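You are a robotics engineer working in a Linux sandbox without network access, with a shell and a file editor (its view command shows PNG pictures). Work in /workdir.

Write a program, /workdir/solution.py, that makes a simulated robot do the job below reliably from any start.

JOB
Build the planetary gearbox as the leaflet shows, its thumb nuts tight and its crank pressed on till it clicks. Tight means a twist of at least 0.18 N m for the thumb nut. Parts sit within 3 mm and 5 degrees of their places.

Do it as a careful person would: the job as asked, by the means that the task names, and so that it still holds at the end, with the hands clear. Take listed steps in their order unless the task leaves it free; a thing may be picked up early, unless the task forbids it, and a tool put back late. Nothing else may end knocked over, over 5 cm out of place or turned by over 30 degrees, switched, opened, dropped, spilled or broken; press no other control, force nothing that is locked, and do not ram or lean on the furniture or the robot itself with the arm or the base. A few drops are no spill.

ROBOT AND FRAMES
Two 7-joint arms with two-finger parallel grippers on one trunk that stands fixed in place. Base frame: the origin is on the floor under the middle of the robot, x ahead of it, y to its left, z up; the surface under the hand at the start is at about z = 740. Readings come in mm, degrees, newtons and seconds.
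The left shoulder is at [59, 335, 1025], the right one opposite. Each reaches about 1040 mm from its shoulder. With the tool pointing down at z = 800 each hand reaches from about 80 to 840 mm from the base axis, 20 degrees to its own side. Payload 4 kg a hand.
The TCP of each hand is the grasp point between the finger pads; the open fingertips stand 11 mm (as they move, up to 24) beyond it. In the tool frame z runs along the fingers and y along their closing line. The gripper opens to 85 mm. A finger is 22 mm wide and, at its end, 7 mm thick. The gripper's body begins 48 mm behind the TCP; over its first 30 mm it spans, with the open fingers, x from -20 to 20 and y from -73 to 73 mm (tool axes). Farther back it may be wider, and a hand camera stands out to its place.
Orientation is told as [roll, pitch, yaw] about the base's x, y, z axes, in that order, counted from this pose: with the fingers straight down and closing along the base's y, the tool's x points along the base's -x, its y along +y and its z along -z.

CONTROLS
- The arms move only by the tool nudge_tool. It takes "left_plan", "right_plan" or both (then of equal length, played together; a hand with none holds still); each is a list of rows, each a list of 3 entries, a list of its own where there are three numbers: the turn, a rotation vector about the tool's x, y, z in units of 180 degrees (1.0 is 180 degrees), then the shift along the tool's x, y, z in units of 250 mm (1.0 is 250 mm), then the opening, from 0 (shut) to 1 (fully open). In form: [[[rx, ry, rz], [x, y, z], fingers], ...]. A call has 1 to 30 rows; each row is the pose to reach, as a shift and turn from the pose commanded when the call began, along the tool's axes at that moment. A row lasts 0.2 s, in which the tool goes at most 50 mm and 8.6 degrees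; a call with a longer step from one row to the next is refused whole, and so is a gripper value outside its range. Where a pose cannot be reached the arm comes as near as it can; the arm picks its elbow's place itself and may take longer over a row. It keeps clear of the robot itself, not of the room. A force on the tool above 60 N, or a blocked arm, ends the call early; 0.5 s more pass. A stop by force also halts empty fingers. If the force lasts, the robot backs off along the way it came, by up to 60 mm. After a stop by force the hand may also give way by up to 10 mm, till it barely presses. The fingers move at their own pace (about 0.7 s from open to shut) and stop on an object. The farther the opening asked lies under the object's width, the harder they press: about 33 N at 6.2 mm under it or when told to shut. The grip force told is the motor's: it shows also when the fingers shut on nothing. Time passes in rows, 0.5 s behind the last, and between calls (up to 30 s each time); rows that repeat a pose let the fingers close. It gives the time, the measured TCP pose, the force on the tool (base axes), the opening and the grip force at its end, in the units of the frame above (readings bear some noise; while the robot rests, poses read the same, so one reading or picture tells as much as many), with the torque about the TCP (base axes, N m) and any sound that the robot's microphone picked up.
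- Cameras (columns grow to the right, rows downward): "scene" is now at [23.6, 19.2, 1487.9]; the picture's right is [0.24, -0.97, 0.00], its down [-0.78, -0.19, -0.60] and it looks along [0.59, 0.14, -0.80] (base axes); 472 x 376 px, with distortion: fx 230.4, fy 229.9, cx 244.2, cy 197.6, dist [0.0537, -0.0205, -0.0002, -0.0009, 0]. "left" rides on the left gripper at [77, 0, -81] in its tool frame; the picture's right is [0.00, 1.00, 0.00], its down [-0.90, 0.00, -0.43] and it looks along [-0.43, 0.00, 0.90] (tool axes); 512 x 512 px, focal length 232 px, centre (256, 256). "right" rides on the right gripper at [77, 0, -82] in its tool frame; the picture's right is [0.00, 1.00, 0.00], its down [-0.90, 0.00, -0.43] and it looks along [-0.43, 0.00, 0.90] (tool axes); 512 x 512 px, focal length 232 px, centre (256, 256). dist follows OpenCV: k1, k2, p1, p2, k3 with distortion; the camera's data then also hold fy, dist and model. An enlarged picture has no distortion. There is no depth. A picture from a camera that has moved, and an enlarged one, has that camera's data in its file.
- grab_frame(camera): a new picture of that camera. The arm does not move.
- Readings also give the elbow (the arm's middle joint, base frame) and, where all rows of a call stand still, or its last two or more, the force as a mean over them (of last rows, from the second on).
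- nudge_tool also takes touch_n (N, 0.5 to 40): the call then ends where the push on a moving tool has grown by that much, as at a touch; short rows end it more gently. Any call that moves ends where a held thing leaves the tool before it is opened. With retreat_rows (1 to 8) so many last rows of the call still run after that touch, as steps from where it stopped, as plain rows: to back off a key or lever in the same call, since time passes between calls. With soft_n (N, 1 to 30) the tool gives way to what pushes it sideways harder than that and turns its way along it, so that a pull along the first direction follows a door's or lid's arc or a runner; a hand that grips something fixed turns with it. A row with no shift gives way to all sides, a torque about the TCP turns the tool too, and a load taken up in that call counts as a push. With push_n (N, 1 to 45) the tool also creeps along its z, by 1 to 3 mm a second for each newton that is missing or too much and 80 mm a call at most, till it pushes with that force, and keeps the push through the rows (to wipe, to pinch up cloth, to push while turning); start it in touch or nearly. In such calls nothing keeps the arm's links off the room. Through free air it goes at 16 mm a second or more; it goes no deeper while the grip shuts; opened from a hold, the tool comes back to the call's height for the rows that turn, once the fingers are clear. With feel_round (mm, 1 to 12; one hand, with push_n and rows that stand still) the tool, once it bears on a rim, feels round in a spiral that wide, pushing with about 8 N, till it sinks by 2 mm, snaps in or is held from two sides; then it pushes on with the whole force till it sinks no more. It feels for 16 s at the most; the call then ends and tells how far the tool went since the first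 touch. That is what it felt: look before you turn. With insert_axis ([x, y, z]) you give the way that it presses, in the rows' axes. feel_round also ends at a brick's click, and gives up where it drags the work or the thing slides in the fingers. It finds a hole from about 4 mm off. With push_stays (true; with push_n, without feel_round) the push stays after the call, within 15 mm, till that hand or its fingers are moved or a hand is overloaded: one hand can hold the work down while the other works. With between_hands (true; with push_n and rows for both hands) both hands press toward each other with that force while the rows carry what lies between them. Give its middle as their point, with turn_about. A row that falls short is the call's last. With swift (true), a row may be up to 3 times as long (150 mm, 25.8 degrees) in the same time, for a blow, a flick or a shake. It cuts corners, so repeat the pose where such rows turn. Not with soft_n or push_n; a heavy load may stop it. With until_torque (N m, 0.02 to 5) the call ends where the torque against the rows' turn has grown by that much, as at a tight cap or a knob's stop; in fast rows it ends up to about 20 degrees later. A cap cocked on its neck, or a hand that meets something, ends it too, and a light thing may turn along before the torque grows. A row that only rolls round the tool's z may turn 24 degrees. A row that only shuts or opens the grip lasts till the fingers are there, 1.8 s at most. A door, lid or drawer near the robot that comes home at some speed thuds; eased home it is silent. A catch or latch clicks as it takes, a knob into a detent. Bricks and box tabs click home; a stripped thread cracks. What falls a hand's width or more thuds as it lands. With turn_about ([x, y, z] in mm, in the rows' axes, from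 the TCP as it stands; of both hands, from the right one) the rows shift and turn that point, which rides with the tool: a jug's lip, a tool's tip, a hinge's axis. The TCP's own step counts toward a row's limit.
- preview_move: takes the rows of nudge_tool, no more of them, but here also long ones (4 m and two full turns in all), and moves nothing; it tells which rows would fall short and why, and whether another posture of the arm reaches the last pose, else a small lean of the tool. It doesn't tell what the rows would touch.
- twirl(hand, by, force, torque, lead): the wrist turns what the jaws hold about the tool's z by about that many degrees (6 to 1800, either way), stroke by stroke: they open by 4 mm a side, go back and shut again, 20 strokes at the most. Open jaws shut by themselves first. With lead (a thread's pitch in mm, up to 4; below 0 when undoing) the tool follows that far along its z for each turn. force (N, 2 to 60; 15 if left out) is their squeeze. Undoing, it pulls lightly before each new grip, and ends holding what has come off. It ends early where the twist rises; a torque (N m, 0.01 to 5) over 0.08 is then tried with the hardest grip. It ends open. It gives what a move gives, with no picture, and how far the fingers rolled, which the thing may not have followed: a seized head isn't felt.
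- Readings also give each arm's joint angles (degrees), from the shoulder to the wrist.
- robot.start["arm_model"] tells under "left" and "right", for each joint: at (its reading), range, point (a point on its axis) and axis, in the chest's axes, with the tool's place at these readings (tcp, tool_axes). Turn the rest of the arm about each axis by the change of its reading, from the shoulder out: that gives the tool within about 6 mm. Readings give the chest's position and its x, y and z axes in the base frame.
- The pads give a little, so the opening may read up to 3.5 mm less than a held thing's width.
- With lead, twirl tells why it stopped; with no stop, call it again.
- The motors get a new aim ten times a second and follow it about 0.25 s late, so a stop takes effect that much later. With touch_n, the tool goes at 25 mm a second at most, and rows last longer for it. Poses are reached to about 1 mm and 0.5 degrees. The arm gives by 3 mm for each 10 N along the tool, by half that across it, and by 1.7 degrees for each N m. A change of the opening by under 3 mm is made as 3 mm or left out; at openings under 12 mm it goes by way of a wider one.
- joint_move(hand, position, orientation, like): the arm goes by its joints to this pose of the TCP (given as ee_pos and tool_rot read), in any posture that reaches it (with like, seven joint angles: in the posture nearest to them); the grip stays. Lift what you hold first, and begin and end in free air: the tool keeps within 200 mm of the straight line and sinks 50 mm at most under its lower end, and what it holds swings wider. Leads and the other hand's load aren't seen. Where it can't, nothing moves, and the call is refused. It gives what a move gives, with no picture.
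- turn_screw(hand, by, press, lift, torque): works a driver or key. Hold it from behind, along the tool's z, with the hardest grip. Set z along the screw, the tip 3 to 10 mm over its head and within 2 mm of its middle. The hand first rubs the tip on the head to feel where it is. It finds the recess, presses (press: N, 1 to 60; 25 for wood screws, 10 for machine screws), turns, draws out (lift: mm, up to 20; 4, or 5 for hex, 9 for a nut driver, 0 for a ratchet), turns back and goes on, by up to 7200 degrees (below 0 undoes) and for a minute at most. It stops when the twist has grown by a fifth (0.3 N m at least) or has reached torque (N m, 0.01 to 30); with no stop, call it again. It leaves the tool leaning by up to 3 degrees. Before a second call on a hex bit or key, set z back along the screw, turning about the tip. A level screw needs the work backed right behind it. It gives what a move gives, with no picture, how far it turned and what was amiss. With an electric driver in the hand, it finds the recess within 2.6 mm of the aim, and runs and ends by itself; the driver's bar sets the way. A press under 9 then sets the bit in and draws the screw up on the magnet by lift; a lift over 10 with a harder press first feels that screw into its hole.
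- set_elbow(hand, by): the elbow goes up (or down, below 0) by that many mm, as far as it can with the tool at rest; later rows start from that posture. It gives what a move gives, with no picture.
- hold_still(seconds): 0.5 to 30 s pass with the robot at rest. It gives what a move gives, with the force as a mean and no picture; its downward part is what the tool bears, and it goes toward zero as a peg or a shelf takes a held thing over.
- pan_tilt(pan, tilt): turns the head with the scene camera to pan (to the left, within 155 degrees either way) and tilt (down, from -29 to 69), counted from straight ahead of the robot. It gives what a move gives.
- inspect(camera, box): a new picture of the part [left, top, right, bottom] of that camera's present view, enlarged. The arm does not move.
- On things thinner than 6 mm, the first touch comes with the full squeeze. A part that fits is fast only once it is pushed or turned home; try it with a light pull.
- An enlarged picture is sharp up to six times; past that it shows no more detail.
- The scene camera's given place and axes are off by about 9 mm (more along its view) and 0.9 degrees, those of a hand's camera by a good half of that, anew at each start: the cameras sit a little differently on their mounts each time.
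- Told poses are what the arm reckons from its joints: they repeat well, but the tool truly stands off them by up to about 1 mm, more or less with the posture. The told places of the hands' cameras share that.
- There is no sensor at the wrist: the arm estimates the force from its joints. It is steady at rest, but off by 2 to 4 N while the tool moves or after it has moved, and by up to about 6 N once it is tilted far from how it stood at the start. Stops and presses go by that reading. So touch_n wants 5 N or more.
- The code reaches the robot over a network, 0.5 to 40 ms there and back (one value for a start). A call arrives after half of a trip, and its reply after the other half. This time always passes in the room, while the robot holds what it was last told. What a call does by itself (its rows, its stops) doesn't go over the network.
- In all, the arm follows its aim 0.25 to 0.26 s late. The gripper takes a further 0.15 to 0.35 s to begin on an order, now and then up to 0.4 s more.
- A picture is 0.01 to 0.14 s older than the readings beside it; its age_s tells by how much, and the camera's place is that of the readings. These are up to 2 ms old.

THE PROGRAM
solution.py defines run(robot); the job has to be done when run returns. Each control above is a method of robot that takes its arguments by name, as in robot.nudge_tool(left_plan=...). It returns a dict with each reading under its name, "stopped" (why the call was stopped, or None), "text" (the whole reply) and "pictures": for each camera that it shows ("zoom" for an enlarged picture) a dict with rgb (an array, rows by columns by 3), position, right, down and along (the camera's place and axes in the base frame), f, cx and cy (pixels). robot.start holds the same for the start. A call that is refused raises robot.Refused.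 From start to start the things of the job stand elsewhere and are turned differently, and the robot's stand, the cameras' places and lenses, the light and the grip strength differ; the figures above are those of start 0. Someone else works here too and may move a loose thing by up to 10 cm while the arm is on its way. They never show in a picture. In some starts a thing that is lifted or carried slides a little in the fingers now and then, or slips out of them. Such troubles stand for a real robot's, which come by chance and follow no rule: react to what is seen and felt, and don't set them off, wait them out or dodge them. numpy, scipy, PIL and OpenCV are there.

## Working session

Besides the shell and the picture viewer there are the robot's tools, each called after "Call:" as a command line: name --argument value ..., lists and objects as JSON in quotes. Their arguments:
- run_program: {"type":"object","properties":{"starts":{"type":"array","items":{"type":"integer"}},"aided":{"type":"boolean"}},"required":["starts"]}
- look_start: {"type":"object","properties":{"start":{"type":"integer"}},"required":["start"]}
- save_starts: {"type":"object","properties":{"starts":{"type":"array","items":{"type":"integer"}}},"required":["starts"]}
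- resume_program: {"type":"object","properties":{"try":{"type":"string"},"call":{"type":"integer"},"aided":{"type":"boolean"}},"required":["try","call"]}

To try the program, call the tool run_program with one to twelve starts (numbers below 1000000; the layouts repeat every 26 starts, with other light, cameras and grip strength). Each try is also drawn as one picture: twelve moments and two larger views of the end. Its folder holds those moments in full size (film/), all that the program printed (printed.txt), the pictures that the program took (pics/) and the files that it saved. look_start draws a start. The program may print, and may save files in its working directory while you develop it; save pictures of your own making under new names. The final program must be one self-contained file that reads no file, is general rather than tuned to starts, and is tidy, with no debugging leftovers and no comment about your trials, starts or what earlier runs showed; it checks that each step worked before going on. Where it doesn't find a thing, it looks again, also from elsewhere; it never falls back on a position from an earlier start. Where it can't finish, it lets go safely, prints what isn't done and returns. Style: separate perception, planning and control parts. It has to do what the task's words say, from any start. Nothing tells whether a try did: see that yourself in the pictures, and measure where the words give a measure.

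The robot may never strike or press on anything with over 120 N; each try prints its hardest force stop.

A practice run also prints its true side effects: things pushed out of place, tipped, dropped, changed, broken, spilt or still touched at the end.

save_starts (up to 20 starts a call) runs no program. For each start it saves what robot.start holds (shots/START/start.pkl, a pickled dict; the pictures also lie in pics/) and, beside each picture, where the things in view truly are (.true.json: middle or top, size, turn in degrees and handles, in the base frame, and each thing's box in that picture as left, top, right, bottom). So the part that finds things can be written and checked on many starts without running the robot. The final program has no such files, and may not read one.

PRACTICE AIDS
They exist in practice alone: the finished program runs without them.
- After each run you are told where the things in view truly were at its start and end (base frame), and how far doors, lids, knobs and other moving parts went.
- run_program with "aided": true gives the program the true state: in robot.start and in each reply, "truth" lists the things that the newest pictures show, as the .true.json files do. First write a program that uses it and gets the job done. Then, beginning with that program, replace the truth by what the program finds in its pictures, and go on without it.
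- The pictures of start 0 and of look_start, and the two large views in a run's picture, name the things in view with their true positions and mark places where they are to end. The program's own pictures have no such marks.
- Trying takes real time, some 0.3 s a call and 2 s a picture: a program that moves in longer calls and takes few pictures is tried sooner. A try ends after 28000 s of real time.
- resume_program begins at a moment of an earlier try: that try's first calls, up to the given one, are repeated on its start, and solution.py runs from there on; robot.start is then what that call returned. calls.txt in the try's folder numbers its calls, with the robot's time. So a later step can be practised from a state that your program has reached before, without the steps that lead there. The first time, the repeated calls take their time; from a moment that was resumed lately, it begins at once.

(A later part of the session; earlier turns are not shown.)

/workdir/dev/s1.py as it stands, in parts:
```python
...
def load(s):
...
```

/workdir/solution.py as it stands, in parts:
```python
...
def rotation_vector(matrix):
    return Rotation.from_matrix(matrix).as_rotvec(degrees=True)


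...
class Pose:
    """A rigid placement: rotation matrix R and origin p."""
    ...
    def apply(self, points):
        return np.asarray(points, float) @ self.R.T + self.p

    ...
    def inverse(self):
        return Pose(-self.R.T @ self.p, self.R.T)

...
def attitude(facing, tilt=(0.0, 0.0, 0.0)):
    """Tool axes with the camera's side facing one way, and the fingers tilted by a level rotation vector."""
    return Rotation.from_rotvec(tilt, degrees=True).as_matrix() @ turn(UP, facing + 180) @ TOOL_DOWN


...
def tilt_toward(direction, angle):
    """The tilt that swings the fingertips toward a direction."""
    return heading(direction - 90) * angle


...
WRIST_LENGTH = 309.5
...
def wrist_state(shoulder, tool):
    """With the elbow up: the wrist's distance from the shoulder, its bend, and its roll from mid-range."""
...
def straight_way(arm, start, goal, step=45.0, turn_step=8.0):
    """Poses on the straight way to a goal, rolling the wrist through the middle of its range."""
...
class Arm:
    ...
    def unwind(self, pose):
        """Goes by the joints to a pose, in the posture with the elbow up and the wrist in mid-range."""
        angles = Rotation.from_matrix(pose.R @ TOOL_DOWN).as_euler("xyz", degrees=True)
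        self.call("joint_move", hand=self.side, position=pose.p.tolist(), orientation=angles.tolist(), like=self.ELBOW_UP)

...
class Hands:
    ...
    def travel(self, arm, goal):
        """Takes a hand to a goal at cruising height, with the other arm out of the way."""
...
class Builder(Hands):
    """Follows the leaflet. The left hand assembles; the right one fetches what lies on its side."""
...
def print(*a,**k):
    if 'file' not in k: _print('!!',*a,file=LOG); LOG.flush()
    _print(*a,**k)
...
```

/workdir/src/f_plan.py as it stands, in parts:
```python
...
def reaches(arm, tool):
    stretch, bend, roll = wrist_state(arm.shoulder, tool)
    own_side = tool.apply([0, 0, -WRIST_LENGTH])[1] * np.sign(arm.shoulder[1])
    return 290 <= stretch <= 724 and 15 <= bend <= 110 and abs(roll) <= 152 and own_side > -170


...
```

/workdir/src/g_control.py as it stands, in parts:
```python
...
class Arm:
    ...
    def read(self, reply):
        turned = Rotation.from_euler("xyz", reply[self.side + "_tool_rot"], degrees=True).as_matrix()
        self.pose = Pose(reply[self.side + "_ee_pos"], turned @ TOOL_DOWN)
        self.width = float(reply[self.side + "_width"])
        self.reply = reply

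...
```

```bash
cd /workdir; tail -c +20001 src/h_job.py; cat dev/debug.py dev/build.py dev/st.py dev/v.py dev/x_drop.py dev/rec.py dev/sum.py
```

```text
        if arm.load:
                raise Unfinished(f"there is no place to put the {arm.load.kind.name} down")
        if setback.places:
            self.bench.take_in(self.look_over(setback.places))
        if self.bench.lacks(step.kind) and step not in self.bench.gearbox.fitted:
            self.see_on_seat(step)
        for spots in (STATIONS, FURTHER_STATIONS):
            if self.bench.lacks(step.kind):
                self.bench.take_in(self.look_over(spots))

    def persist(self, step, action, done):
        """Tries an action again and again, recovering from each setback, till it is done."""
        setback = None
        for attempt in range(ATTEMPTS):
            try:
                if setback:
                    self.recover(step, setback)
                if not done():
                    action(attempt)
                if done():
                    return
            except Setback as trouble:
                setback = trouble
                print(f"{step.label}: {setback}")
        raise Unfinished(f"{step.label}: {setback}")

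    def build(self):
        self.survey()
        fitted = self.bench.gearbox.fitted
        for step in LEAFLET:
            self.persist(step, lambda attempt: self.fit(step, patient=attempt < 3), lambda: step in fitted)
        self.persist(LEAFLET[-1], lambda attempt: self.press_crank(), lambda: self.has_clicked)

    def withdraw(self):
        for arm in self.arms:
            self.free_hand(arm)
        with contextlib.suppress(Setback):
            self.travel(self.working, self.working.rest)


def run(robot):
    builder = Builder(robot)
    try:
        builder.build()
        print("The gearbox is built.")
    except (Unfinished, Setback) as reason:
        fitted = builder.bench.gearbox.fitted if builder.bench.gearbox else ()
        missing = [step.label for step in LEAFLET if step not in fitted] or ["pressing the crank home"]
        print(f"Stopped, because {reason}. Not done: {', '.join(missing)}.")
    builder.withdraw()


# ---------------- dev only ----------------
import pickle, time, traceback
np.set_printoptions(precision=2, suppress=True, linewidth=170)
LOG=open('log.txt','w'); REC=[]
def log(*a): print(*a,file=LOG); LOG.flush()
def _pose(p): return f'{p.p.round(2)} yaw {p.yaw:.1f} lean {p.lean:.1f}'
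def _wrap(obj,name,after):
    old=getattr(obj,name) if not isinstance(obj,dict) else obj[name]
    def new(*a,**k):
        r=old(*a,**k); after(r,*a,**k); return r
    if isinstance(obj,dict): obj[name]=new
    else: setattr(obj,name,new)
G=globals(); CALLS=[0]; STEP=['']
def _read(r,arm,reply):
    if reply.get('stopped') or 'sound' in reply.get('text','').lower():
        log('     stop',str(reply.get('stopped')).split(';')[0].replace('the force on the tool changed by as much as was asked','touch'),arm.pose.p,reply.get(arm.side+'_contact_force'),'w',arm.width,{k:v for k,v in reply.items() if 'sound' in k or 'heard' in k})
_wrap(Arm,'read',_read)
def _pic(p,arm,*a):
    p.number=len(REC)
    g=BUILDER[0].bench.gearbox
    REC.append(dict(step=STEP[0],side=arm.side,jpg=cv2.imencode('.png',p.rgb)[1],f=p.f,centre=p.centre,tool=(p.tool.p,p.tool.R),opening=p.opening,mount=(arm.mount.p,arm.mount.R),
        load=arm.load and (arm.load.kind.name,arm.load.pose.p,arm.load.pose.R),clock=arm.reply['clock'],
        gearbox=g and (g.pose.p,g.pose.R,[(s.label,t.pose.p,t.pose.R) for s,t in g.fitted.items()]),fits=[]))
_wrap(Arm,'picture',_pic)
def _name(shape): return next((k.name for k in KINDS if k.shape is shape),'group')
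QUIET=[0]
def _fit(r,shape,pose,pics,spread,*a,**k):
    if QUIET[0]: return
    REC[pics[0].number]['fits'].append((_name(shape),r[0].p,r[0].R,r[1]))
    log(f'   fit #{pics[0].number} {_name(shape)} {_pose(r[0])} sup {r[1]:.2f} d {(r[0].p-pose.p).round(2)} {rotation_vector(r[0].R@pose.R.T).round(1)}')
_wrap(G,'fit_pose',_fit)
_ti=Bench.take_in
def take_in(self,views):
    QUIET[0]=1; _ti(self,views); QUIET[0]=0
    log('  bench:','; '.join(f'{t.kind.name} {t.middle[0]:.0f},{t.middle[1]:.0f} l{t.pose.lean:.0f} r{t.rating:.2f}' for t in sorted(self.everything,key=lambda t:t.kind.name)))
Bench.take_in=take_in
_wrap(G,'calibrate_mount',lambda r,arm,s,h: log('  cal',arm.side,len(s),r[0].p-arm.mount.p,rotation_vector(arm.mount.R.T@r[0].R),'miss',round(r[1],2)))
def _before(cls,name,f):
    old=getattr(cls,name)
    def new(*a,**k): f(*a,**k); return old(*a,**k)
    setattr(cls,name,new)
import zlib,base64
RESUME=None
def _lean(d): return {k:({c:{a:b for a,b in p.items() if a!='rgb'}|{'rgb':np.zeros(p['rgb'].shape,np.uint8)} for c,p in v.items()} if k=='pictures' else v) for k,v in d.items()}
def save_state(b):
    g=b.bench.gearbox
    st=dict(call=CALLS[0],start=_lean(b.robot.start),step=STEP[0],working=b.working.side,
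      arms=[(a.mount.p,a.mount.R,a.opening,_lean(a.reply)) for a in b.arms],
      things=[(t.kind.name,t.pose.p,t.pose.R,t.rating) for t in b.bench.things],
      gearbox=(g.pose.p,g.pose.R,[(s.label,t.pose.p,t.pose.R) for s,t in g.fitted.items()]),map=(b.bench.obstacles.free_from,b.bench.obstacles.seen))
    open(f'state_{CALLS[0]}.pkz','wb').write(zlib.compress(pickle.dumps(st)))
def load_state(b,st):
    KN={k.name:k for k in KINDS}; SN={s.label:s for s in LEAFLET}
    for a,(p,R,o,r) in zip(b.arms,st['arms']): a.mount=Pose(p,R); a.opening=o; a.read(r)
    b.working=getattr(b,st['working'])
    b.bench.things=[Thing(KN[n],Pose(p,R),r) for n,p,R,r in st['things']]
    g=b.bench.gearbox=Gearbox(Pose(*st['gearbox'][:2]))
    for l,p,R in st['gearbox'][2]: g.put(SN[l],Pose(p,R))
    b.bench.obstacles.free_from,b.bench.obstacles.seen=st['map']
class Counting:
    def __init__(s,robot): s._r=robot; s.start=robot.start; s.Refused=robot.Refused; s.last=None
    def __getattr__(s,n):
        f=getattr(s._r,n)
        def call(**k):
            CALLS[0]+=1; s.last=f(**k)
            if n=='twirl' or 'feel_round' in k or 'push_n' in k or 'until_torque' in k or any('sound' in x or 'heard' in x for x in s.last):
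                log('     >',n,{a:b for a,b in k.items() if 'plan' not in a},{a:b for a,b in s.last.items() if not a.startswith(('left_','right_','chest','head','text','pictures','truth','left j','right j'))},
                    s.last['left_ee_pos'],s.last['left_contact_force'],s.last['left_torque'],s.last['left_width'])
            return s.last
        return call
def _step(b,step,*a,**k):
    STEP[0]=step.label; log('STEP',step.label,'call',CALLS[0],'clock',b.left.reply['clock'],'cpu',round(time.process_time()))
    if not (b.left.load or b.right.load): save_state(b)
_before(Builder,'fit',_step)
_before(Builder,'take',lambda b,arm,t,g: log(f'  take {arm.side} {t.kind.name} {_pose(t.pose)} tilt {180-(t.pose@g.tool).lean:.0f} wrist',np.round(wrist_state(arm.shoulder,t.pose@g.tool))))
_before(Builder,'set_down',lambda b,arm,p: log(f'  set down {_pose(p)} wrist',np.round(wrist_state(arm.shoulder,p@arm.load.pose.inverse()))))
_wrap(Arm,'set_fingers',lambda r,arm,o: log(f'     fingers {o:.0f} -> {arm.width} at {arm.pose.p} force',arm.reply[arm.side+'_contact_force']))
def _follow(r,arm,poses,**k):
    miss=arm.pose.p-poses[-1].p
    if np.linalg.norm(miss)>2.2 and not r and (k or len(poses)<4): log('     miss',miss,'rows',len(poses),k,'force',arm.reply[arm.side+'_contact_force'],'t',arm.reply['clock'])
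_wrap(Arm,'follow',_follow)
BUILDER=[None]
def _init(r,b,robot): BUILDER[0]=b; b.robot=robot
_wrap(Builder,'__init__',_init)
def _quiet(name,show):
    old=G[name]
    def new(kind,pose,*a,**k):
        q=QUIET[0]; QUIET[0]=1; r=old(kind,pose,*a,**k); QUIET[0]=q
        p=next(x for x in a if isinstance(x,Picture)); REC[p.number]['fits'].append((kind.name,r[0].p,r[0].R,r[1]))
        log(f'   {show} #{p.number} {kind.name} sup {r[1]:.2f} d {(r[0].p-pose.p).round(2)} {rotation_vector(r[0].R@pose.R.T).round(1)}'); return r
    G[name]=new
_quiet('fit_held','held'); _quiet('fit_on_pin','onpin')
_wrap(Builder,'lower',lambda r,b,step,tool: log('   lowered',r,(b.left.pose.p-tool.p),b.left.reply['left_contact_force']))
_print=print
def print(*a,**k):
    if 'file' not in k: _print('!!',*a,file=LOG); LOG.flush()
    _print(*a,**k)
_run=run
def run(robot):
    robot=Counting(robot)
    if RESUME:
        st=pickle.loads(zlib.decompress(base64.b64decode(RESUME))); robot.start=st['start']; CALLS[0]=st['call']
        Builder.survey=lambda b: load_state(b,st)
    try: _run(robot)
    except Exception: print(traceback.format_exc()[-1200:])
    finally:
        pickle.dump(REC,open('rec.pkl','wb')); log('END cpu',round(time.process_time())); LOG.close()
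"""build.py [debug [x=EXPERIMENT.py] [RUN CALL]]"""
import sys,glob,base64,zlib
src=''.join(open(f).read().rstrip('\n')+'\n' for f in sorted(glob.glob('/workdir/src/*.py')))
args=sys.argv[1:]
if args:
    src+=open('/workdir/dev/debug.py').read()
    rest=[a for a in args[1:] if not a.startswith('x=')]
    if rest:
        d=sorted(glob.glob(f'/workdir/runs/{rest[0]}*'))[0]
        src+='\nRESUME=%r\n'%base64.b64encode(open(f'{d}/state_{rest[1]}.pkz','rb').read())
    for a in args:
        if a.startswith('x='): src+='\n'+open('/workdir/dev/'+a[2:]).read()
open('/workdir/solution.py','w').write(src)
"""offline state loader"""
exec(open('/workdir/dev/v.py').read())
import zlib,time
for f in sorted(glob.glob('/workdir/src/[g-z]*.py')): exec(open(f).read())
def state(run,call):
    st=pickle.loads(zlib.decompress(open(rundir(run)+f'/state_{call}.pkz','rb').read()))
    r=FakeArm(); r.start=st["start"]; r.Refused=KeyError; b=Builder(r)
    for a,(p,R,o,rep) in zip(b.arms,st['arms']): a.mount=Pose(p,R); a.opening=o; a.read(rep)
    b.bench.things=[Thing(KN[n],Pose(p,R),r) for n,p,R,r in st['things']]
    g=b.bench.gearbox=Gearbox(Pose(*st['gearbox'][:2]))
    for l,p,R in st['gearbox'][2]: g.put(SN[l],Pose(p,R))
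    b.bench.obstacles.free_from,b.bench.obstacles.seen=st['map']
    return b
exec(open('/workdir/dev/rec.py').read().split("if __name__")[0])
def _truth(b,near):
    t=b.robot.last.get('truth') or []
    t=t['things'] if isinstance(t,dict) else t
    return [(x['name'],x['centre'],x.get('tilt')) for x in t if level_distance(x['centre'],near)<120]
def drop(b,thing,speed,rng,tilt=0):
    B=b.bench
    arm,grasp=fetching_grasps(B,b.arms,thing)[0]
    b.take(arm,thing,grasp)
    spots=[np.array([x,y,740.]) for x in range(420,640,20) for y in range(-140,560,20) if level_distance((x,y),arm.shoulder)<640 and y*np.sign(arm.shoulder[1])>-60]
    def free(s): return min([level_distance(s,t.middle)-t.kind.radius for t in B.everything]+[B.obstacles.room(s[None]+[0,0,5])])
    s=max(spots,key=free); d=heading(rng.uniform(0,360))
    R=attitude(bearing_of(s-arm.shoulder),tilt_toward(bearing_of(s-arm.shoulder)+rng.choice([0,90,-90]),tilt))
    mid=Pose(s+[0,0,arm.pose.p[2]-740],R); a=mid.shifted(-d*speed*4.5)
    b.travel(arm,a)
    rows=[[[0,0,0],((a.R.T@(d*speed*(i+1)))/250).tolist(),0.0 if i<3 else (grasp.width+14)/85] for i in range(8)]
    arm.call('nudge_tool',**{arm.side+'_plan':rows}); arm.load=None; arm.opening=arm.width
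    B.take_in(b.look_over([s]))
    found=[t for t in B.things if t.kind is thing.kind and level_distance(t.middle,s)<200]
    found=min(found,key=lambda t:level_distance(t.middle,s),default=None)
    print('DROP',thing.kind.name,'v',speed*5,'tilt',tilt,'at',s[:2],'found',found and (found.middle.round(),round(found.pose.lean),round(found.rating,2)),'truth',_truth(b,s))
    return found,s
def right(b,found,s):
    for k in range(5):
        if not found or found.pose.lean<10: break
        kind=found.kind
        try:
            if not b.fetch(found): print('  no way'); return
            s=b.bench.things[-1].middle
        except Setback as e:
            print('  setback',e)
            for arm in b.arms: b.free_hand(arm)
        b.bench.take_in(b.look_over([s]))
        found=min([t for t in b.bench.things if t.kind is kind],key=lambda t:level_distance(t.middle,s),default=None)
        print('  now',found and (found.middle.round(),round(found.pose.lean),round(found.rating,2)),_truth(b,s))
def build(b):
    b.survey(); rng=np.random.default_rng(1)
    for speed,tilt in PLAN:
      for kind in KINDS_X:
        try:
            things=[t for t in b.bench.loose(kind) if t.rating>.45 and t.pose.lean<10]
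            if not things: continue
            thing=min(things,key=lambda t:t.middle[0])
            right(b,*drop(b,thing,speed,rng,tilt))
        except Setback as e:
            print('SETBACK',e)
            for arm in b.arms: b.free_hand(arm)
            if e.places: b.bench.take_in(b.look_over(e.places))
Builder.build=build
PLAN=[(18,0),(45,0),(18,40)]; KINDS_X=(BEARING,PLANET,SUN,NUT,SPACER,BUSH)
import sys,glob,pickle
for f in sorted(glob.glob('/workdir/src/[a-f]*.py')): exec(open(f).read())
np.set_printoptions(precision=2,suppress=True,linewidth=170)
KN={k.name:k for k in KINDS}; SN={s.label:s for s in LEAFLET}
class FakeArm: pass
def rundir(r): return sorted(glob.glob(f'/workdir/runs/{r}*'))[0]
def records(r): return pickle.load(open(rundir(r)+'/rec.pkl','rb'))
def pic(d,mount=None):
    a=FakeArm(); a.mount=Pose(*(mount or d['mount'])); a.side=d['side']
    return Picture(dict(rgb=cv2.imdecode(d['jpg'],1),f=d['f'],cx=d['centre'][0]+.5,cy=d['centre'][1]+.5),a,Pose(*d['tool']),d['opening'])
def gearbox(d):
    g=Gearbox(Pose(*d['gearbox'][:2]))
    for l,p,R in d['gearbox'][2]: g.fitted[SN[l]]=Thing(SN[l].kind,Pose(p,R))
    g.kind=g.as_kind(); return g
def draw(p,solids,size=512,others=()):
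    im=cv2.resize(p.rgb[:,:,::-1],(size,size),interpolation=cv2.INTER_CUBIC); s=size/512
    for (sh,po),col in zip(solids,[(0,255,0),(255,0,255),(0,255,255)]*9):
        for u,v in (Trace(sh,po,p,others).pixels+.5)*s-.5: cv2.circle(im,(int(u*16),int(v*16)),9,col,-1,cv2.LINE_AA,4)
    return im
def sheet(ims,cols):
    while len(ims)%cols: ims.append(ims[0]*0)
    cv2.imwrite('/workdir/pics/sheet.png',np.vstack([np.hstack(ims[i:i+cols]) for i in range(0,len(ims),cols)]))
def numbers(t):
    out=[]
    for a in t.split(','):
        b=a.split('-'); out+=range(int(b[0]),int(b[-1])+1)
    return out
if __name__=='__main__':
    R=records(sys.argv[1]); ims=[]; size=int(sys.argv[4]) if len(sys.argv)>4 else 400
    for i in numbers(sys.argv[2]):
        if i>=len(R): break
        d=R[i]; last={}
        for n,p,M,s in d['fits']:
            if n!='group' or n not in last: last[n]=Pose(p,M)
        so=[(gearbox(d).kind.shape if n=='group' else KN[n].shape,po) for n,po in last.items()] if len(sys.argv)<6 else []
        im=draw(pic(d),so,size); cv2.putText(im,f"{i} {d['step']}",(4,16),0,.55,(0,255,255),1); ims.append(im)
    sheet(ims,int(sys.argv[3]) if len(sys.argv)>3 else 4)
"""sum.py RUN : one line per step"""
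import sys,glob,re
for d in sorted(glob.glob(f'/workdir/runs/{sys.argv[1]}*')):
    print('==',d.split('/')[-1]); out=''
    for l in open(d+'/log.txt'):
        l=l.rstrip()
        if l.startswith('STEP'):
            if out: print(out)
            m=re.match(r'STEP (.*) call (\d+)',l); out=f'{m[1].replace(" gear","").replace("thumb ","")} @{m[2]}:'; inl=0
        elif l.startswith('  take'): m=re.search(r'take (\w).*tilt (\d+)',l); out+=f' T{m[1]}{m[2] if m[2]!="0" else ""}'
        elif l.startswith('  set down'): out+=' D'
        elif l.startswith('   held'):
            m=re.search(r'sup ([\d.]+) d \[(.*?)\] \[(.*?)\]',l); dd=max(abs(float(x)) for x in m[2].split())
            if dd>1.2 or float(m[1])<.6: out+=f' h({m[1]} {dd:.1f})'
        elif l.startswith('     stop') and 'touch' in l: out+='.'
        elif 'feel_round' in l: out+=' FR'
        elif l.startswith('   lowered'): m=re.search(r'lowered (\w)\w+ \[(.*?)\]',l); v=[float(x) for x in m[2].split()]; out+=f' L{m[1]}{v[2]:.1f}'
        elif l.startswith('   onpin'): m=re.search(r'sup ([\d.]+) d \[(.*?)\]',l); out+=f' on({m[1]} {float(m[2].split()[2]):.1f})'
        elif l.startswith('!!'): out+=' '+l.split(': ',1)[-1].join('<>')[:90]
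        elif 'twirl' in l: m=re.search(r"'stopped': (\S+).*rolled': ([-\d.]+)",l); out+=f' {float(m[2]):.0f}{"" if m[1].startswith("None") else "!"}'
        elif "'heard'" in l and l.startswith('     >'): out+=' '+re.search(r"'heard': '(.*?)'",l)[1].upper()
    print(out)
```

```bash
cd /workdir; d=runs/024_start10; ls $d | tr '\n' ' '; sed -n '/STEP crank/,$p' $d/log.txt | cut -c1-260 | head -60; sed -n '722,790p' $d/calls.txt | cut -c1-200
```

```text
calls.txt film film.png log.txt pics printed.txt rec.pkl solution.py state_107.pkz state_133.pkz state_155.pkz state_177.pkz state_218.pkz state_233.pkz state_257.pkz state_279.pkz state_323.pkz state_336.pkz state_375.pkz state_396.pkz state_437.pkz state_478.pkz state_519.pkz state_541.pkz state_583.pkz state_634.pkz state_679.pkz state_722.pkz state_757.pkz state_84.pkz STEP crank call 722 clock 1885.8 cpu 263
   fit #174 group [457.85  62.11 740.03] yaw -177.4 lean 0.2 sup 0.79 d [-0.17 -0.13  0.25] [-0.2 -0.1  0.1]
   fit #174 group [457.85  62.11 740.03] yaw -177.1 lean 0.2 sup 0.80 d [0. 0. 0.] [ 0.  -0.   0.3]
   fit #175 group [457.51  62.42 762.71] yaw -172.9 lean 0.0 sup 0.79 d [ 0.04 -0.1  -0.02] [0.  0.  0.1]
  take right crank [ 652.94 -335.17  749.9 ] yaw -105.0 lean 90.0 tilt 0 wrist [588.  51.  80.]
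   fit #176 crank [ 652.79 -334.95  749.9 ] yaw -105.1 lean 90.0 sup 0.71 d [-0.14 -0.97  0.  ] [ 0.   0.  -0.1]
     fingers 0 -> 14.1 at [ 645.8 -333.1  767.1] force [1.7, 0.5, 0.6]
  set down [ 388.5  -106.65  749.9 ] yaw -105.0 lean 90.0 wrist [395.  26.  44.]
   held #177 crank sup 0.78 d [ 0.08 -0.16 -0.02] [-0.   0.1 -0.9]
     stop stopped in row 6 (right hand): touch [ 382.1 -105.5  766.9] [2.2, 0.0, 1.1] w 14.1 {}
     fingers 26 -> 26.1 at [ 382.1 -105.5  766.9] force [2.3, 0.2, 0.7]
  take left crank [ 388.76 -107.11  749.9 ] yaw -105.0 lean 90.0 tilt 45 wrist [437.  42. -27.]
!! crank: the left arm fell short of its goal
STEP crank call 757 clock 1977.6 cpu 271
   fit #178 group [458.19  62.16 740.05] yaw -177.5 lean 0.3 sup 0.79 d [ 0.43 -0.06  0.01] [-0.2 -0.2 -0.1]
   fit #178 group [458.19  62.16 740.05] yaw -177.5 lean 0.3 sup 0.80 d [0. 0. 0.] [0. 0. 0.]
   fit #179 group [457.76  62.57 762.76] yaw -173.1 lean 0.0 sup 0.77 d [-0.01 -0.04  0.02] [ 0.   0.  -0.1]
  take left crank [ 388.76 -107.11  749.9 ] yaw -105.0 lean 90.0 tilt 45 wrist [437.  42. -27.]
   fit #180 crank [ 389.61 -106.69  749.9 ] yaw -106.1 lean 90.0 sup 0.51 d [ 0.84 -0.78  0.  ] [-0.   0.  -1.1]
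     fingers 0 -> 13.5 at [ 351.1 -135.1  766.3] force [0.6, 1.1, 1.9]
  set down [594.14  -4.25 740.  ] yaw 15.0 lean 0.0 wrist [ 499.   37. -136.]
!! crank: the left arm refused: row 1 steps farther than a row can; nothing moved
  set down [593.59 -40.62 740.  ] yaw 2.1 lean 0.0 wrist [ 557.   44. -125.]
!! the left arm refused: it found no way there; nothing moved
  set down [593.58 -40.29 740.  ] yaw 1.0 lean 0.0 wrist [ 562.   45. -124.]
!! the left arm refused: it found no way there; nothing moved
  set down [593.59 -39.24 740.  ] yaw -2.6 lean 0.0 wrist [ 576.   49. -122.]
!! the left arm refused: it found no way there; nothing moved
!! Stopped, because there is no place to put the crank down. Not done: crank.
  set down [593.6  -39.04 740.  ] yaw -3.3 lean 0.0 wrist [ 579.   49. -122.]
!! the left arm refused: it found no way there; nothing moved
  set down [593.6  -39.07 740.  ] yaw -3.3 lean 0.0 wrist [ 579.   49. -122.]
!! the left arm refused: it found no way there; nothing moved
  set down [593.61 -38.88 740.  ] yaw -3.9 lean 0.0 wrist [ 581.   50. -122.]
!! the left arm refused: it found no way there; nothing moved
END cpu 278
722 1890.9 s inspect
723 1896.6 s nudge_tool
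724 1898.1 s hold_still
725 1898.1 s inspect
726 1902.5 s inspect
727 1907.2 s nudge_tool
728 1908.6 s nudge_tool
729 1913.2 s nudge_tool
730 1914.7 s hold_still
731 1914.7 s inspect
732 1918.9 s nudge_tool
733 1920.1 s nudge_tool
734 1921.6 s nudge_tool
735 1922.9 s nudge_tool
736 1927.5 s nudge_tool
737 1929.1 s hold_still
738 1929.1 s inspect
739 1933.8 s nudge_tool
740 1935.7 s nudge_tool
741 1937.0 s nudge_tool
742 1938.4 s nudge_tool
743 1942.8 s nudge_tool
744 1947.3 s nudge_tool
745 1948.0 s nudge_tool
746 1948.7 s nudge_tool
747 1949.4 s nudge_tool
748 1950.2 s nudge_tool
749 1951.1 s nudge_tool
750 1960.3 s joint_move
751 1964.7 s nudge_tool
752 1965.4 s nudge_tool
753 1966.1 s nudge_tool
754 1966.8 s nudge_tool
755 1967.6 s nudge_tool
756 1968.5 s nudge_tool
757 1977.6 s joint_move
758 1981.6 s nudge_tool
759 1983.1 s nudge_tool
760 1984.6 s hold_still
761 1984.6 s inspect
762 1988.2 s inspect
763 1993.7 s nudge_tool
764 1995.2 s hold_still
765 1995.2 s inspect
766 1999.3 s nudge_tool
767 2000.5 s nudge_tool
768 2001.8 s nudge_tool
769 2003.1 s nudge_tool
770 2008.5 s nudge_tool
771 2009.6 s nudge_tool
772 2010.3 s nudge_tool
773 2011.1 s nudge_tool
774 2011.8 s nudge_tool
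775 2012.5 s nudge_tool
776 2014.4 s nudge_tool
777 2015.6 s nudge_tool
778 2017.0 s nudge_tool
779 2017.8 s nudge_tool
780 2018.5 s nudge_tool
781 2019.2 s nudge_tool
782 2019.9 s nudge_tool
783 2021.0 s nudge_tool
784 2021.7 s nudge_tool
785 2022.5 s nudge_tool
786 2023.2 s nudge_tool
787 2023.9 s nudge_tool
788 2024.6 s nudge_tool
789 2025.7 s nudge_tool
790 2026.4 s nudge_tool
```

```bash
cd /workdir; d=runs/024_start27; sed -n '395,450p' $d/log.txt | cut -c1-260; python3 dev/rec.py 024_start27 171-178 4 400 x
```

```text
   onpin #166 thumb nut sup 0.78 d [-0.01 -0.03 -0.78] [0.3 0.1 3.2]
STEP crank call 652 clock 1789.8 cpu 265
   fit #167 group [476.52  68.75 739.73] yaw -4.6 lean 0.2 sup 0.72 d [ 0.66 -0.57  0.52] [-0.1 -0.2 -0.1]
   fit #167 group [476.52  68.75 739.73] yaw -4.9 lean 0.2 sup 0.69 d [0. 0. 0.] [ 0.   0.  -0.2]
   fit #168 group [476.61  68.53 762.46] yaw -7.6 lean 0.0 sup 0.77 d [-0.05  0.02  0.03] [0.  0.  0.5]
  take right crank [610.43 -61.62 749.9 ] yaw 12.6 lean 90.0 tilt 45 wrist [663.  76. -57.]
   fit #169 crank [611.26 -60.25 749.9 ] yaw 12.6 lean 90.0 sup 0.49 d [-0.37  0.17  0.  ] [-0. -0.  0.]
     fingers 0 -> 13.6 at [656.  -81.4 766.8] force [0.3, -0.7, 0.5]
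  set down [613.58 183.97 740.  ] yaw 102.6 lean 0.0 wrist [ 575.   27. -112.]
   held #170 crank sup 0.68 d [-1.79 -0.38  0.04] [-0.1 -0.1 -1. ]
     miss [0.69 0.32 3.39] rows 6 {'touch_n': 6} force [1.2, 0.3, 5.9] t 1836.0
     miss [-0.65 -0.36 -2.61] rows 1 {} force [0.9, 1.0, 3.3] t 1836.8
     fingers 26 -> 26.0 at [588.3 213.3 773.7] force [0.9, 0.9, 1.8]
  take left crank [614.02 184.02 740.  ] yaw 102.6 lean 0.0 tilt 0 wrist [575.  50. 117.]
   fit #171 crank [613.3  184.63 740.  ] yaw 102.9 lean 0.0 sup 0.57 d [0.48 0.61 0.  ] [0.  0.  0.3]
     fingers 0 -> 20.0 at [613.5 184.6 767.8] force [-0.2, 1.0, -0.3]
     stop stopped in row 11 (left hand): the held thing left the tool [511.5  99.4 854.4] [0.3, 0.9, -1.5] w 0.0 {}
!! crank: the crank slipped out of the fingers
  bench: gearbox 477,77 l0 r1.00; spacer 565,-384 l0 r0.43
   fit #173 group [475.99  68.62 739.87] yaw -4.5 lean 0.3 sup 0.71 d [-0.24 -0.23 -0.13] [-0.2 -0.3  0. ]
   fit #173 group [475.99  68.62 739.87] yaw -4.7 lean 0.3 sup 0.66 d [0. 0. 0.] [ 0.   0.  -0.1]
   onpin #174 crank sup 0.29 d [ 0.06 -0.15 -0.8 ] [-0.2 -0.2 11.5]
   fit #175 group [476.29  68.68 739.52] yaw -4.6 lean 0.1 sup 0.72 d [-0.33 -0.07 -0.35] [ 0.1  0.  -0.1]
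   fit #175 group [476.29  68.68 739.52] yaw -4.4 lean 0.1 sup 0.70 d [0. 0. 0.] [-0.  -0.   0.2]
   onpin #176 crank sup 0.23 d [-0.06 -0.29 -1.16] [ -0.1   0.  -10.3]
   fit #177 group [476.19  68.75 739.58] yaw -4.5 lean 0.2 sup 0.70 d [-0.12  0.12  0.06] [-0.2  0.1  0. ]
   fit #177 group [476.19  68.75 739.58] yaw -4.9 lean 0.2 sup 0.67 d [0. 0. 0.] [ 0.  -0.  -0.4]
   onpin #178 crank sup 0.20 d [-0.02  0.11 -1.31] [-0.1  0.  12.5]
  bench: gearbox 477,77 l0 r1.00; spacer 565,-384 l0 r0.43; thumb nut 468,160 l0 r0.31
  bench: gearbox 477,77 l0 r1.00; thumb nut 468,160 l0 r0.31
STEP crank call 758 clock 2047.6 cpu 361
   fit #194 group [476.13  68.78 739.36] yaw -4.6 lean 0.2 sup 0.72 d [-0.03 -0.32 -0.64] [-0.1 -0.2 -0. ]
   fit #194 group [476.13  68.78 739.36] yaw -4.4 lean 0.2 sup 0.69 d [0. 0. 0.] [-0.   0.   0.2]
   fit #195 group [476.21  68.61 762.11] yaw -7.4 lean 0.0 sup 0.75 d [-0.08  0.04  0.05] [0.  0.  0.1]
!! crank: no crank is in sight
   fit #196 group [476.15  68.81 739.4 ] yaw -4.6 lean 0.3 sup 0.71 d [ 0.17 -0.06  0.04] [-0.2 -0.3 -0. ]
   fit #196 group [476.15  68.81 739.4 ] yaw -4.6 lean 0.3 sup 0.66 d [0. 0. 0.] [0. 0. 0.]
   onpin #197 crank sup 0.29 d [-0.02  0.07 -0.83] [ 0.2 -0.  -0.1]
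   fit #198 group [476.21  68.95 739.58] yaw -4.7 lean 0.1 sup 0.72 d [0.24 0.03 0.18] [ 0.1  0.1 -0.1]
   fit #198 group [476.21  68.95 739.58] yaw -4.5 lean 0.1 sup 0.71 d [0. 0. 0.] [-0.  -0.   0.1]
   onpin #199 crank sup 0.25 d [-0.02 -0.03 -1.2 ] [ -0.1   0.1 -11.2]
   fit #200 group [476.01  69.   739.48] yaw -4.5 lean 0.2 sup 0.69 d [-0.24  0.14 -0.1 ] [-0.1  0.2  0.1]
   fit #200 group [476.01  69.   739.48] yaw -4.9 lean 0.2 sup 0.66 d [0. 0. 0.] [ 0.  -0.  -0.4]
   onpin #201 crank sup 0.20 d [-0.04  0.31 -1.25] [-0.   0.2  4.5]
  bench: gearbox 477,77 l0 r1.00; spacer 566,-385 l0 r0.42; thumb nut 467,160 l0 r0.31
  bench: gearbox 477,77 l0 r1.00; thumb nut 467,160 l0 r0.31
STEP crank call 833 clock 2200.9 cpu 410
   fit #217 group [476.42  68.87 739.5 ] yaw -4.5 lean 0.2 sup 0.71 d [ 0.08 -0.11 -0.5 ] [-0.1 -0.2  0. ]
   fit #217 group [476.42  68.87 739.5 ] yaw -4.3 lean 0.2 sup 0.71 d [0. 0. 0.] [0.  0.  0.2]
   fit #218 group [476.45  68.58 762.25] yaw -7.3 lean 0.0 sup 0.76 d [-0.1  -0.02  0.05] [0.  0.  0.1]
!! crank: no crank is in sight
   fit #219 group [476.38  68.9  739.77] yaw -4.6 lean 0.3 sup 0.71 d [ 0.13 -0.01  0.27] [-0.1 -0.3 -0. ]
   fit #219 group [476.38  68.9  739.77] yaw -4.6 lean 0.3 sup 0.68 d [0. 0. 0.] [ 0. -0. -0.]
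   onpin #220 crank sup 0.34 d [-0.05 -0.12  9.34] [ 0.2 -0.1 -5.2]
   fit #221 group [476.44  68.71 739.52] yaw -4.6 lean 0.1 sup 0.72 d [ 0.25 -0.28 -0.25] [ 0.1  0.  -0.1]
   fit #221 group [476.44  68.71 739.52] yaw -4.5 lean 0.1 sup 0.69 d [0. 0. 0.] [-0.  -0.   0.2]
```

View /workdir/pics/sheet.png

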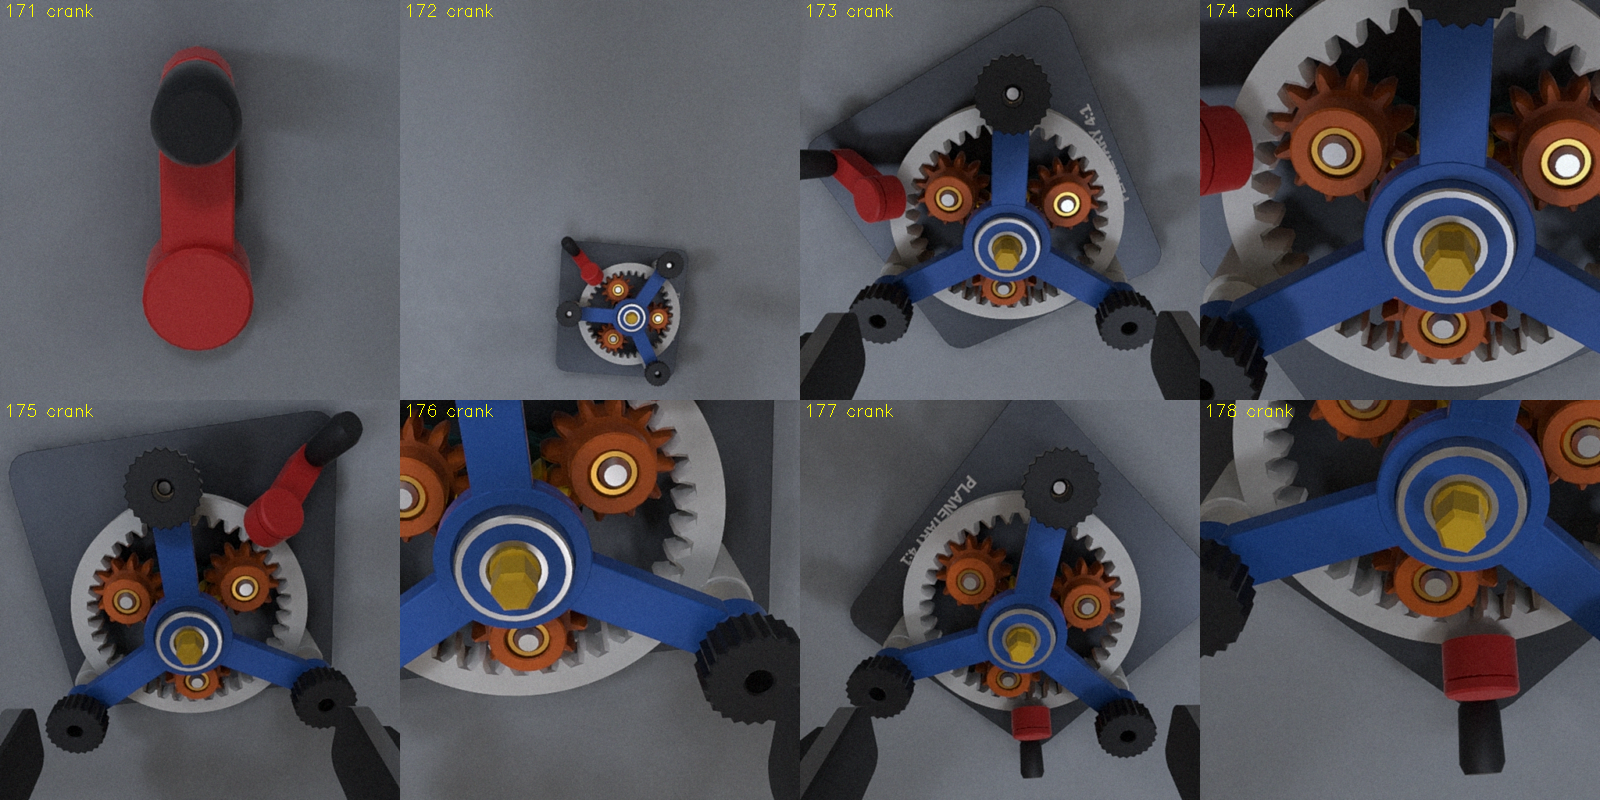

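```bash
cd /workdir
cat > dev/x_reach.py <<'E'
def build(b):
    for arm in b.arms: arm.unwind(arm.rest)
    arm=b.left; rng=np.random.default_rng(0); out=[]
    def rows(poses):
        here=arm.pose.inverse()
        return [[(rotation_vector(s.R)/180).tolist(),(s.p/250).tolist(),1.0] for s in (here@p for p in poses)]
    start=Pose([450,150,900],attitude(0)); b.travel(arm,start)
    n=0
    while n<420:
        p=np.array([rng.uniform(310,640),rng.uniform(-330,560),rng.choice([767,850])])
        d=rng.uniform(0,360); tilt=rng.choice([0,25,45,45,52])
        goal=Pose(p,attitude(rng.uniform(0,360),tilt_toward(d,tilt)))
        st,bend,roll=wrist_state(arm.shoulder,goal); w=goal.apply([0,0,-WRIST_LENGTH])
        if not(230<=st<=730 and 8<=bend<=118 and abs(roll)<=160): continue
        if n%3 and w[0]>330 and w[1]>-120: continue
        way=straight_way(arm,arm.pose,goal,step=80,turn_step=20)
        try: r=b.robot.preview_move(left_plan=rows(way)); t=r['text']
        except b.robot.Refused as e: t='REFUSED '+str(e); r={}
        if n<3: print({k:v for k,v in r.items() if k!='pictures'})
        out.append((goal.p,goal.R,w,st,bend,roll,len(way),t)); n+=1
    pickle.dump((arm.shoulder,out),open('reach.pkl','wb'))
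Builder.build=build
E
python3 dev/build.py debug x=x_reach.py; grep -n "BUILDER\[0\].bench.gearbox" solution.py | head -2
```

```text
2124:    g=BUILDER[0].bench.gearbox
```

Call:
run_program --starts '[10]' --aided true

```text
start 10: the program ran to its end; ended at 34 s after 425 calls; force stops 0; side effects: none; picture: runs/025_start10/film.png
truly, at the start (base frame, mm): gearbox base middle [457.0, 54.0, 772.0], turned -174.0 degrees; large bearing middle [376.0, -132.0, 744.0], turned -100.0 degrees; large bearing middle [708.0, -227.0, 744.0], turned -90.0 degrees; planet carrier middle [774.0, 391.0, 758.0], turned 56.0 degrees; planet gear middle [628.0, -202.0, 750.0], turned -13.0 degrees; brass bush middle [635.0, 60.0, 751.0], turned -129.0 degrees; planet gear middle [548.0, -162.0, 750.0], turned 128.0 degrees; brass bush middle [676.0, 58.0, 751.0], turned 98.0 degrees; planet gear middle [621.0, -47.0, 750.0], turned 136.0 degrees; sun gear middle [915.0, -219.0, 764.0], turned -29.0 degrees; ring gear middle [491.0, 278.0, 754.0], turned 46.0 degrees; spacer middle [655.0, -287.0, 746.0], turned -106.0 degrees; spacer middle [794.0, -219.0, 746.0], turned -60.0 degrees; spacer middle [553.0, -224.0, 746.0], turned 157.0 degrees; top bridge middle [688.0, 183.0, 744.0], turned -68.0 degrees; thumb nut middle [768.0, -139.0, 747.0], turned -174.0 degrees
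truly, at the end (base frame, mm): gearbox base middle [457.0, 54.0, 772.0], turned -174.0 degrees; large bearing middle [376.0, -132.0, 744.0], turned -100.0 degrees; large bearing middle [708.0, -227.0, 744.0], turned -90.0 degrees; planet carrier middle [774.0, 391.0, 758.0], turned 56.0 degrees; planet gear middle [628.0, -202.0, 750.0], turned -13.0 degrees; brass bush middle [635.0, 60.0, 751.0], turned -129.0 degrees; planet gear middle [548.0, -162.0, 750.0], turned 128.0 degrees; brass bush middle [676.0, 58.0, 751.0], turned 98.0 degrees; planet gear middle [621.0, -47.0, 750.0], turned 136.0 degrees; sun gear middle [915.0, -219.0, 764.0], turned -29.0 degrees; ring gear middle [491.0, 278.0, 754.0], turned 46.0 degrees; spacer middle [655.0, -287.0, 746.0], turned -106.0 degrees; spacer middle [553.0, -224.0, 746.0], turned 157.0 degrees; top bridge middle [688.0, 183.0, 744.0], turned -68.0 degrees; thumb nut middle [498.0, -256.0, 747.0], turned 49.0 degrees; thumb nut middle [775.0, -266.0, 747.0], turned -166.0 degrees
e of the arm reaches the last pose)', 'left hand would fall short': 'row 10, 11 (row 10: joint 7 at its end (1 is at the shoulder); short by 1.0 mm and 5.0 degrees; another posture of the arm reaches the last pose)', 'truth': [{'name': 'gearbox base', 'centre': [457.0, 54.0, 772.0], 'size': [152.0, 144.0, 64.0], 'yaw': -174.0, 'tilt': 0, 'foot_top_z': [740.0, 804.0]}, {'name': 'large bearing', 'centre': [376.0, -132.0, 744.0], 'size': [28.0, 28.0, 8.0], 'yaw': -100.0, 'tilt': 0, 'foot_top_z': [740.0, 748.0]}, {'name': 'large bearing', 'centre': [708.0, -227.0, 744.0], 'size': [28.0, 28.0, 8.0], 'yaw': -90.0, 'tilt': 0, 'foot_top_z': [740.0, 748.0]}, {'name': 'planet carrier', 'centre': [774.0, 391.0, 758.0], 'size': [70.0, 63.0, 35.0], 'yaw':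 56.0, 'tilt': 0, 'foot_top_z': [740.0, 775.0]}, {'name': 'planet gear', 'centre': [628.0, -202.0, 750.0], 'size': [34.0, 34.0, 21.0], 'yaw': -13.0, 'tilt': 0, 'foot_top_z': [740.0, 761.0]}, {'name': 'brass bush', 'centre': [635.0, 60.0, 751.0], 'size': [18.0, 18.0, 22.0], 'yaw': -129.0, 'tilt': 0, 'foot_top_z': [740.0, 762.0]}, {'name': 'planet gear', 'centre': [548.0, -162.0, 750.0], 'size': [34.0, 34.0, 21.0], 'yaw': 128.0, 'tilt': 0, 'foot_top_z': [740.0, 761.0]}, {'name': 'brass bush', 'centre': [676.0, 58.0, 751.0], 'size': [18.0, 18.0, 22.0], 'yaw': 98.0, 'tilt': 0, 'foot_top_z': [740.0, 762.0]}, {'name': 'planet gear', 'centre': [621.0, -47.0, 750.0], 'size': [34.0, 34.0, 21.0], 'yaw': 136.0, 'tilt': 0, 'foot_top_z': [740.0, 761.0]}, {'name': 'sun gear', 'centre': [915.0, -219.0, 764.0], 'size': [34.0, 34.0, 49.0], 'yaw': -29.0, 'tilt': 0, 'foot_top_z': [740.0, 789.0]}, {'name': 'ring gear', 'centre': [491.0, 278.0, 754.0], 'size': [125.0, 126.0, 27.0], 'yaw': 46.0, 'tilt': 0, 'foot_top_z': [740.0, 767.0]}, {'name': 'spacer', 'centre': [655.0, -287.0, 746.0], 'size': [15.0, 15.0, 12.0], 'yaw': -106.0, 'tilt': 0, 'foot_top_z': [740.0, 752.0]}, {'name': 'spacer', 'centre': [794.0, -219.0, 746.0], 'size': [15.0, 15.0, 12.0], 'yaw': -60.0, 'tilt': 0, 'foot_top_z': [740.0, 752.0]}, {'name': 'spacer', 'centre': [553.0, -224.0, 746.0], 'size': [15.0, 15.0, 12.0], 'yaw': 157.0, 'tilt': 0, 'foot_top_z': [740.0, 752.0]}, {'name': 'top bridge', 'centre': [688.0, 183.0, 744.0], 'size': [126.0, 112.0, 8.0], 'yaw': -68.0, 'tilt': 0, 'foot_top_z': [740.0, 748.0]}, {'name': 'thumb nut', 'centre': [768.0, -139.0, 747.0], 'size': [26.0, 26.0, 15.0], 'yaw': -174.0, 'tilt': 0, 'foot_top_z': [740.0, 755.0]}]}
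The gearbox is built.
```

```bash
cd /workdir; head -c 900 runs/025_start10/printed.txt; echo; cat > /tmp/r.py <<'E'
exec(open('/workdir/dev/v.py').read())
import collections
sh,out=pickle.load(open('/workdir/runs/025_start10/reach.pkl','rb'))
rows=[]
for p,R,w,st,bend,roll,n,t in out:
    m=re.search(r'fall short: row ([^(]*)\((.*)\)',t)
    why=re.sub(r'row \d+: ','',m[2]).split(';')[0][:40] if m else 'ok'
    rows.append((why,w,p,st,bend,roll,m[1] if m else '',n,t))
print(collections.Counter(r[0] for r in rows))
class A: shoulder=sh
for r,o in sorted(zip(rows,out),key=lambda r:r[0][0]):
    if r[0]!='ok' and reaches(A,Pose(o[0],o[1])): print(r[0][:22],r[1].round(),r[2].round(),round(r[3]),round(r[4]),round(r[5]),r[6][:14],r[7],re.search(r'short by ([\d.]+) mm and ([\d.]+)',r[8]).groups())
E
python3 /tmp/r.py | cut -c1-200 | head -90
```

```text
{'stopped': None, 'text': 'every row is in reach', 'every row is in reach': '', 'truth': [{'name': 'gearbox base', 'centre': [457.0, 54.0, 772.0], 'size': [152.0, 144.0, 64.0], 'yaw': -174.0, 'tilt': 0, 'foot_top_z': [740.0, 804.0]}, {'name': 'large bearing', 'centre': [376.0, -132.0, 744.0], 'size': [28.0, 28.0, 8.0], 'yaw': -100.0, 'tilt': 0, 'foot_top_z': [740.0, 748.0]}, {'name': 'large bearing', 'centre': [708.0, -227.0, 744.0], 'size': [28.0, 28.0, 8.0], 'yaw': -90.0, 'tilt': 0, 'foot_top_z': [740.0, 748.0]}, {'name': 'planet carrier', 'centre': [774.0, 391.0, 758.0], 'size': [70.0, 63.0, 35.0], 'yaw': 56.0, 'tilt': 0, 'foot_top_z': [740.0, 775.0]}, {'name': 'planet gear', 'centre': [628.0, -202.0, 750.0], 'size': [34.0, 34.0, 21.0], 'yaw': -13.0, 'tilt': 0, 'foot_top_z': [740.0, 761.0]}, {'name': 'brass bush', 'centre': [635.0, 60.0, 751.0], 'size': [18.0, 18.0, 22.0], 'yaw': -129
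Counter({'ok': 387, 'joint 7 at its end (1 is at the shoulder': 11, "the arm would meet the robot's body": 10, 'joint 4, 7 at its end (1 is at the shoul': 4, 'the arm would meet the other arm': 3, 'jo
joint 4 at its end (1  [ 207.  685. 1041.] [351. 489. 850.] 385 63 121 10  12 ('9.0', '100.0')
joint 4, 7 at its end  [ 361.   63. 1041.] [372. 306. 850.] 403 67 -109 10  10 ('7.0', '106.0')
joint 4, 7 at its end  [ 260.   74. 1069.] [333. 280. 850.] 328 55 -116 10, 11  11 ('7.0', '103.0')
joint 7 at its end (1  [ 326. -149. 1160.] [ 326. -149.  850.] 565 56 -125 10  10 ('1.0', '10.0')
the arm would meet the [ 303.  -51. 1131.] [430. -83. 850.] 464 28 -114 11  11 ('7.0', '6.0')
the arm would meet the [ 138. -159. 1069.] [ 357. -161.  850.] 497 51 -136 10, 11, 12, 13 14 ('2.0', '32.0')
the arm would meet the [ 206. -100.  986.] [346.  68. 767.] 456 59 -131 10, 11, 12, 13 13 ('2.0', '54.0')
the arm would meet the [ 277. -134. 1069.] [ 493. -101.  850.] 514 48 -85 10, 11  11 ('2.0', '26.0')
the arm would meet the [ 327. -149. 1069.] [352.  69. 850.] 550 85 -115 10  10 ('2.0', '54.0')
the arm would meet the [ 208. -102. 1048.] [ 336. -132.  767.] 458 26 -83 10, 11  11 ('2.0', '20.0')
```

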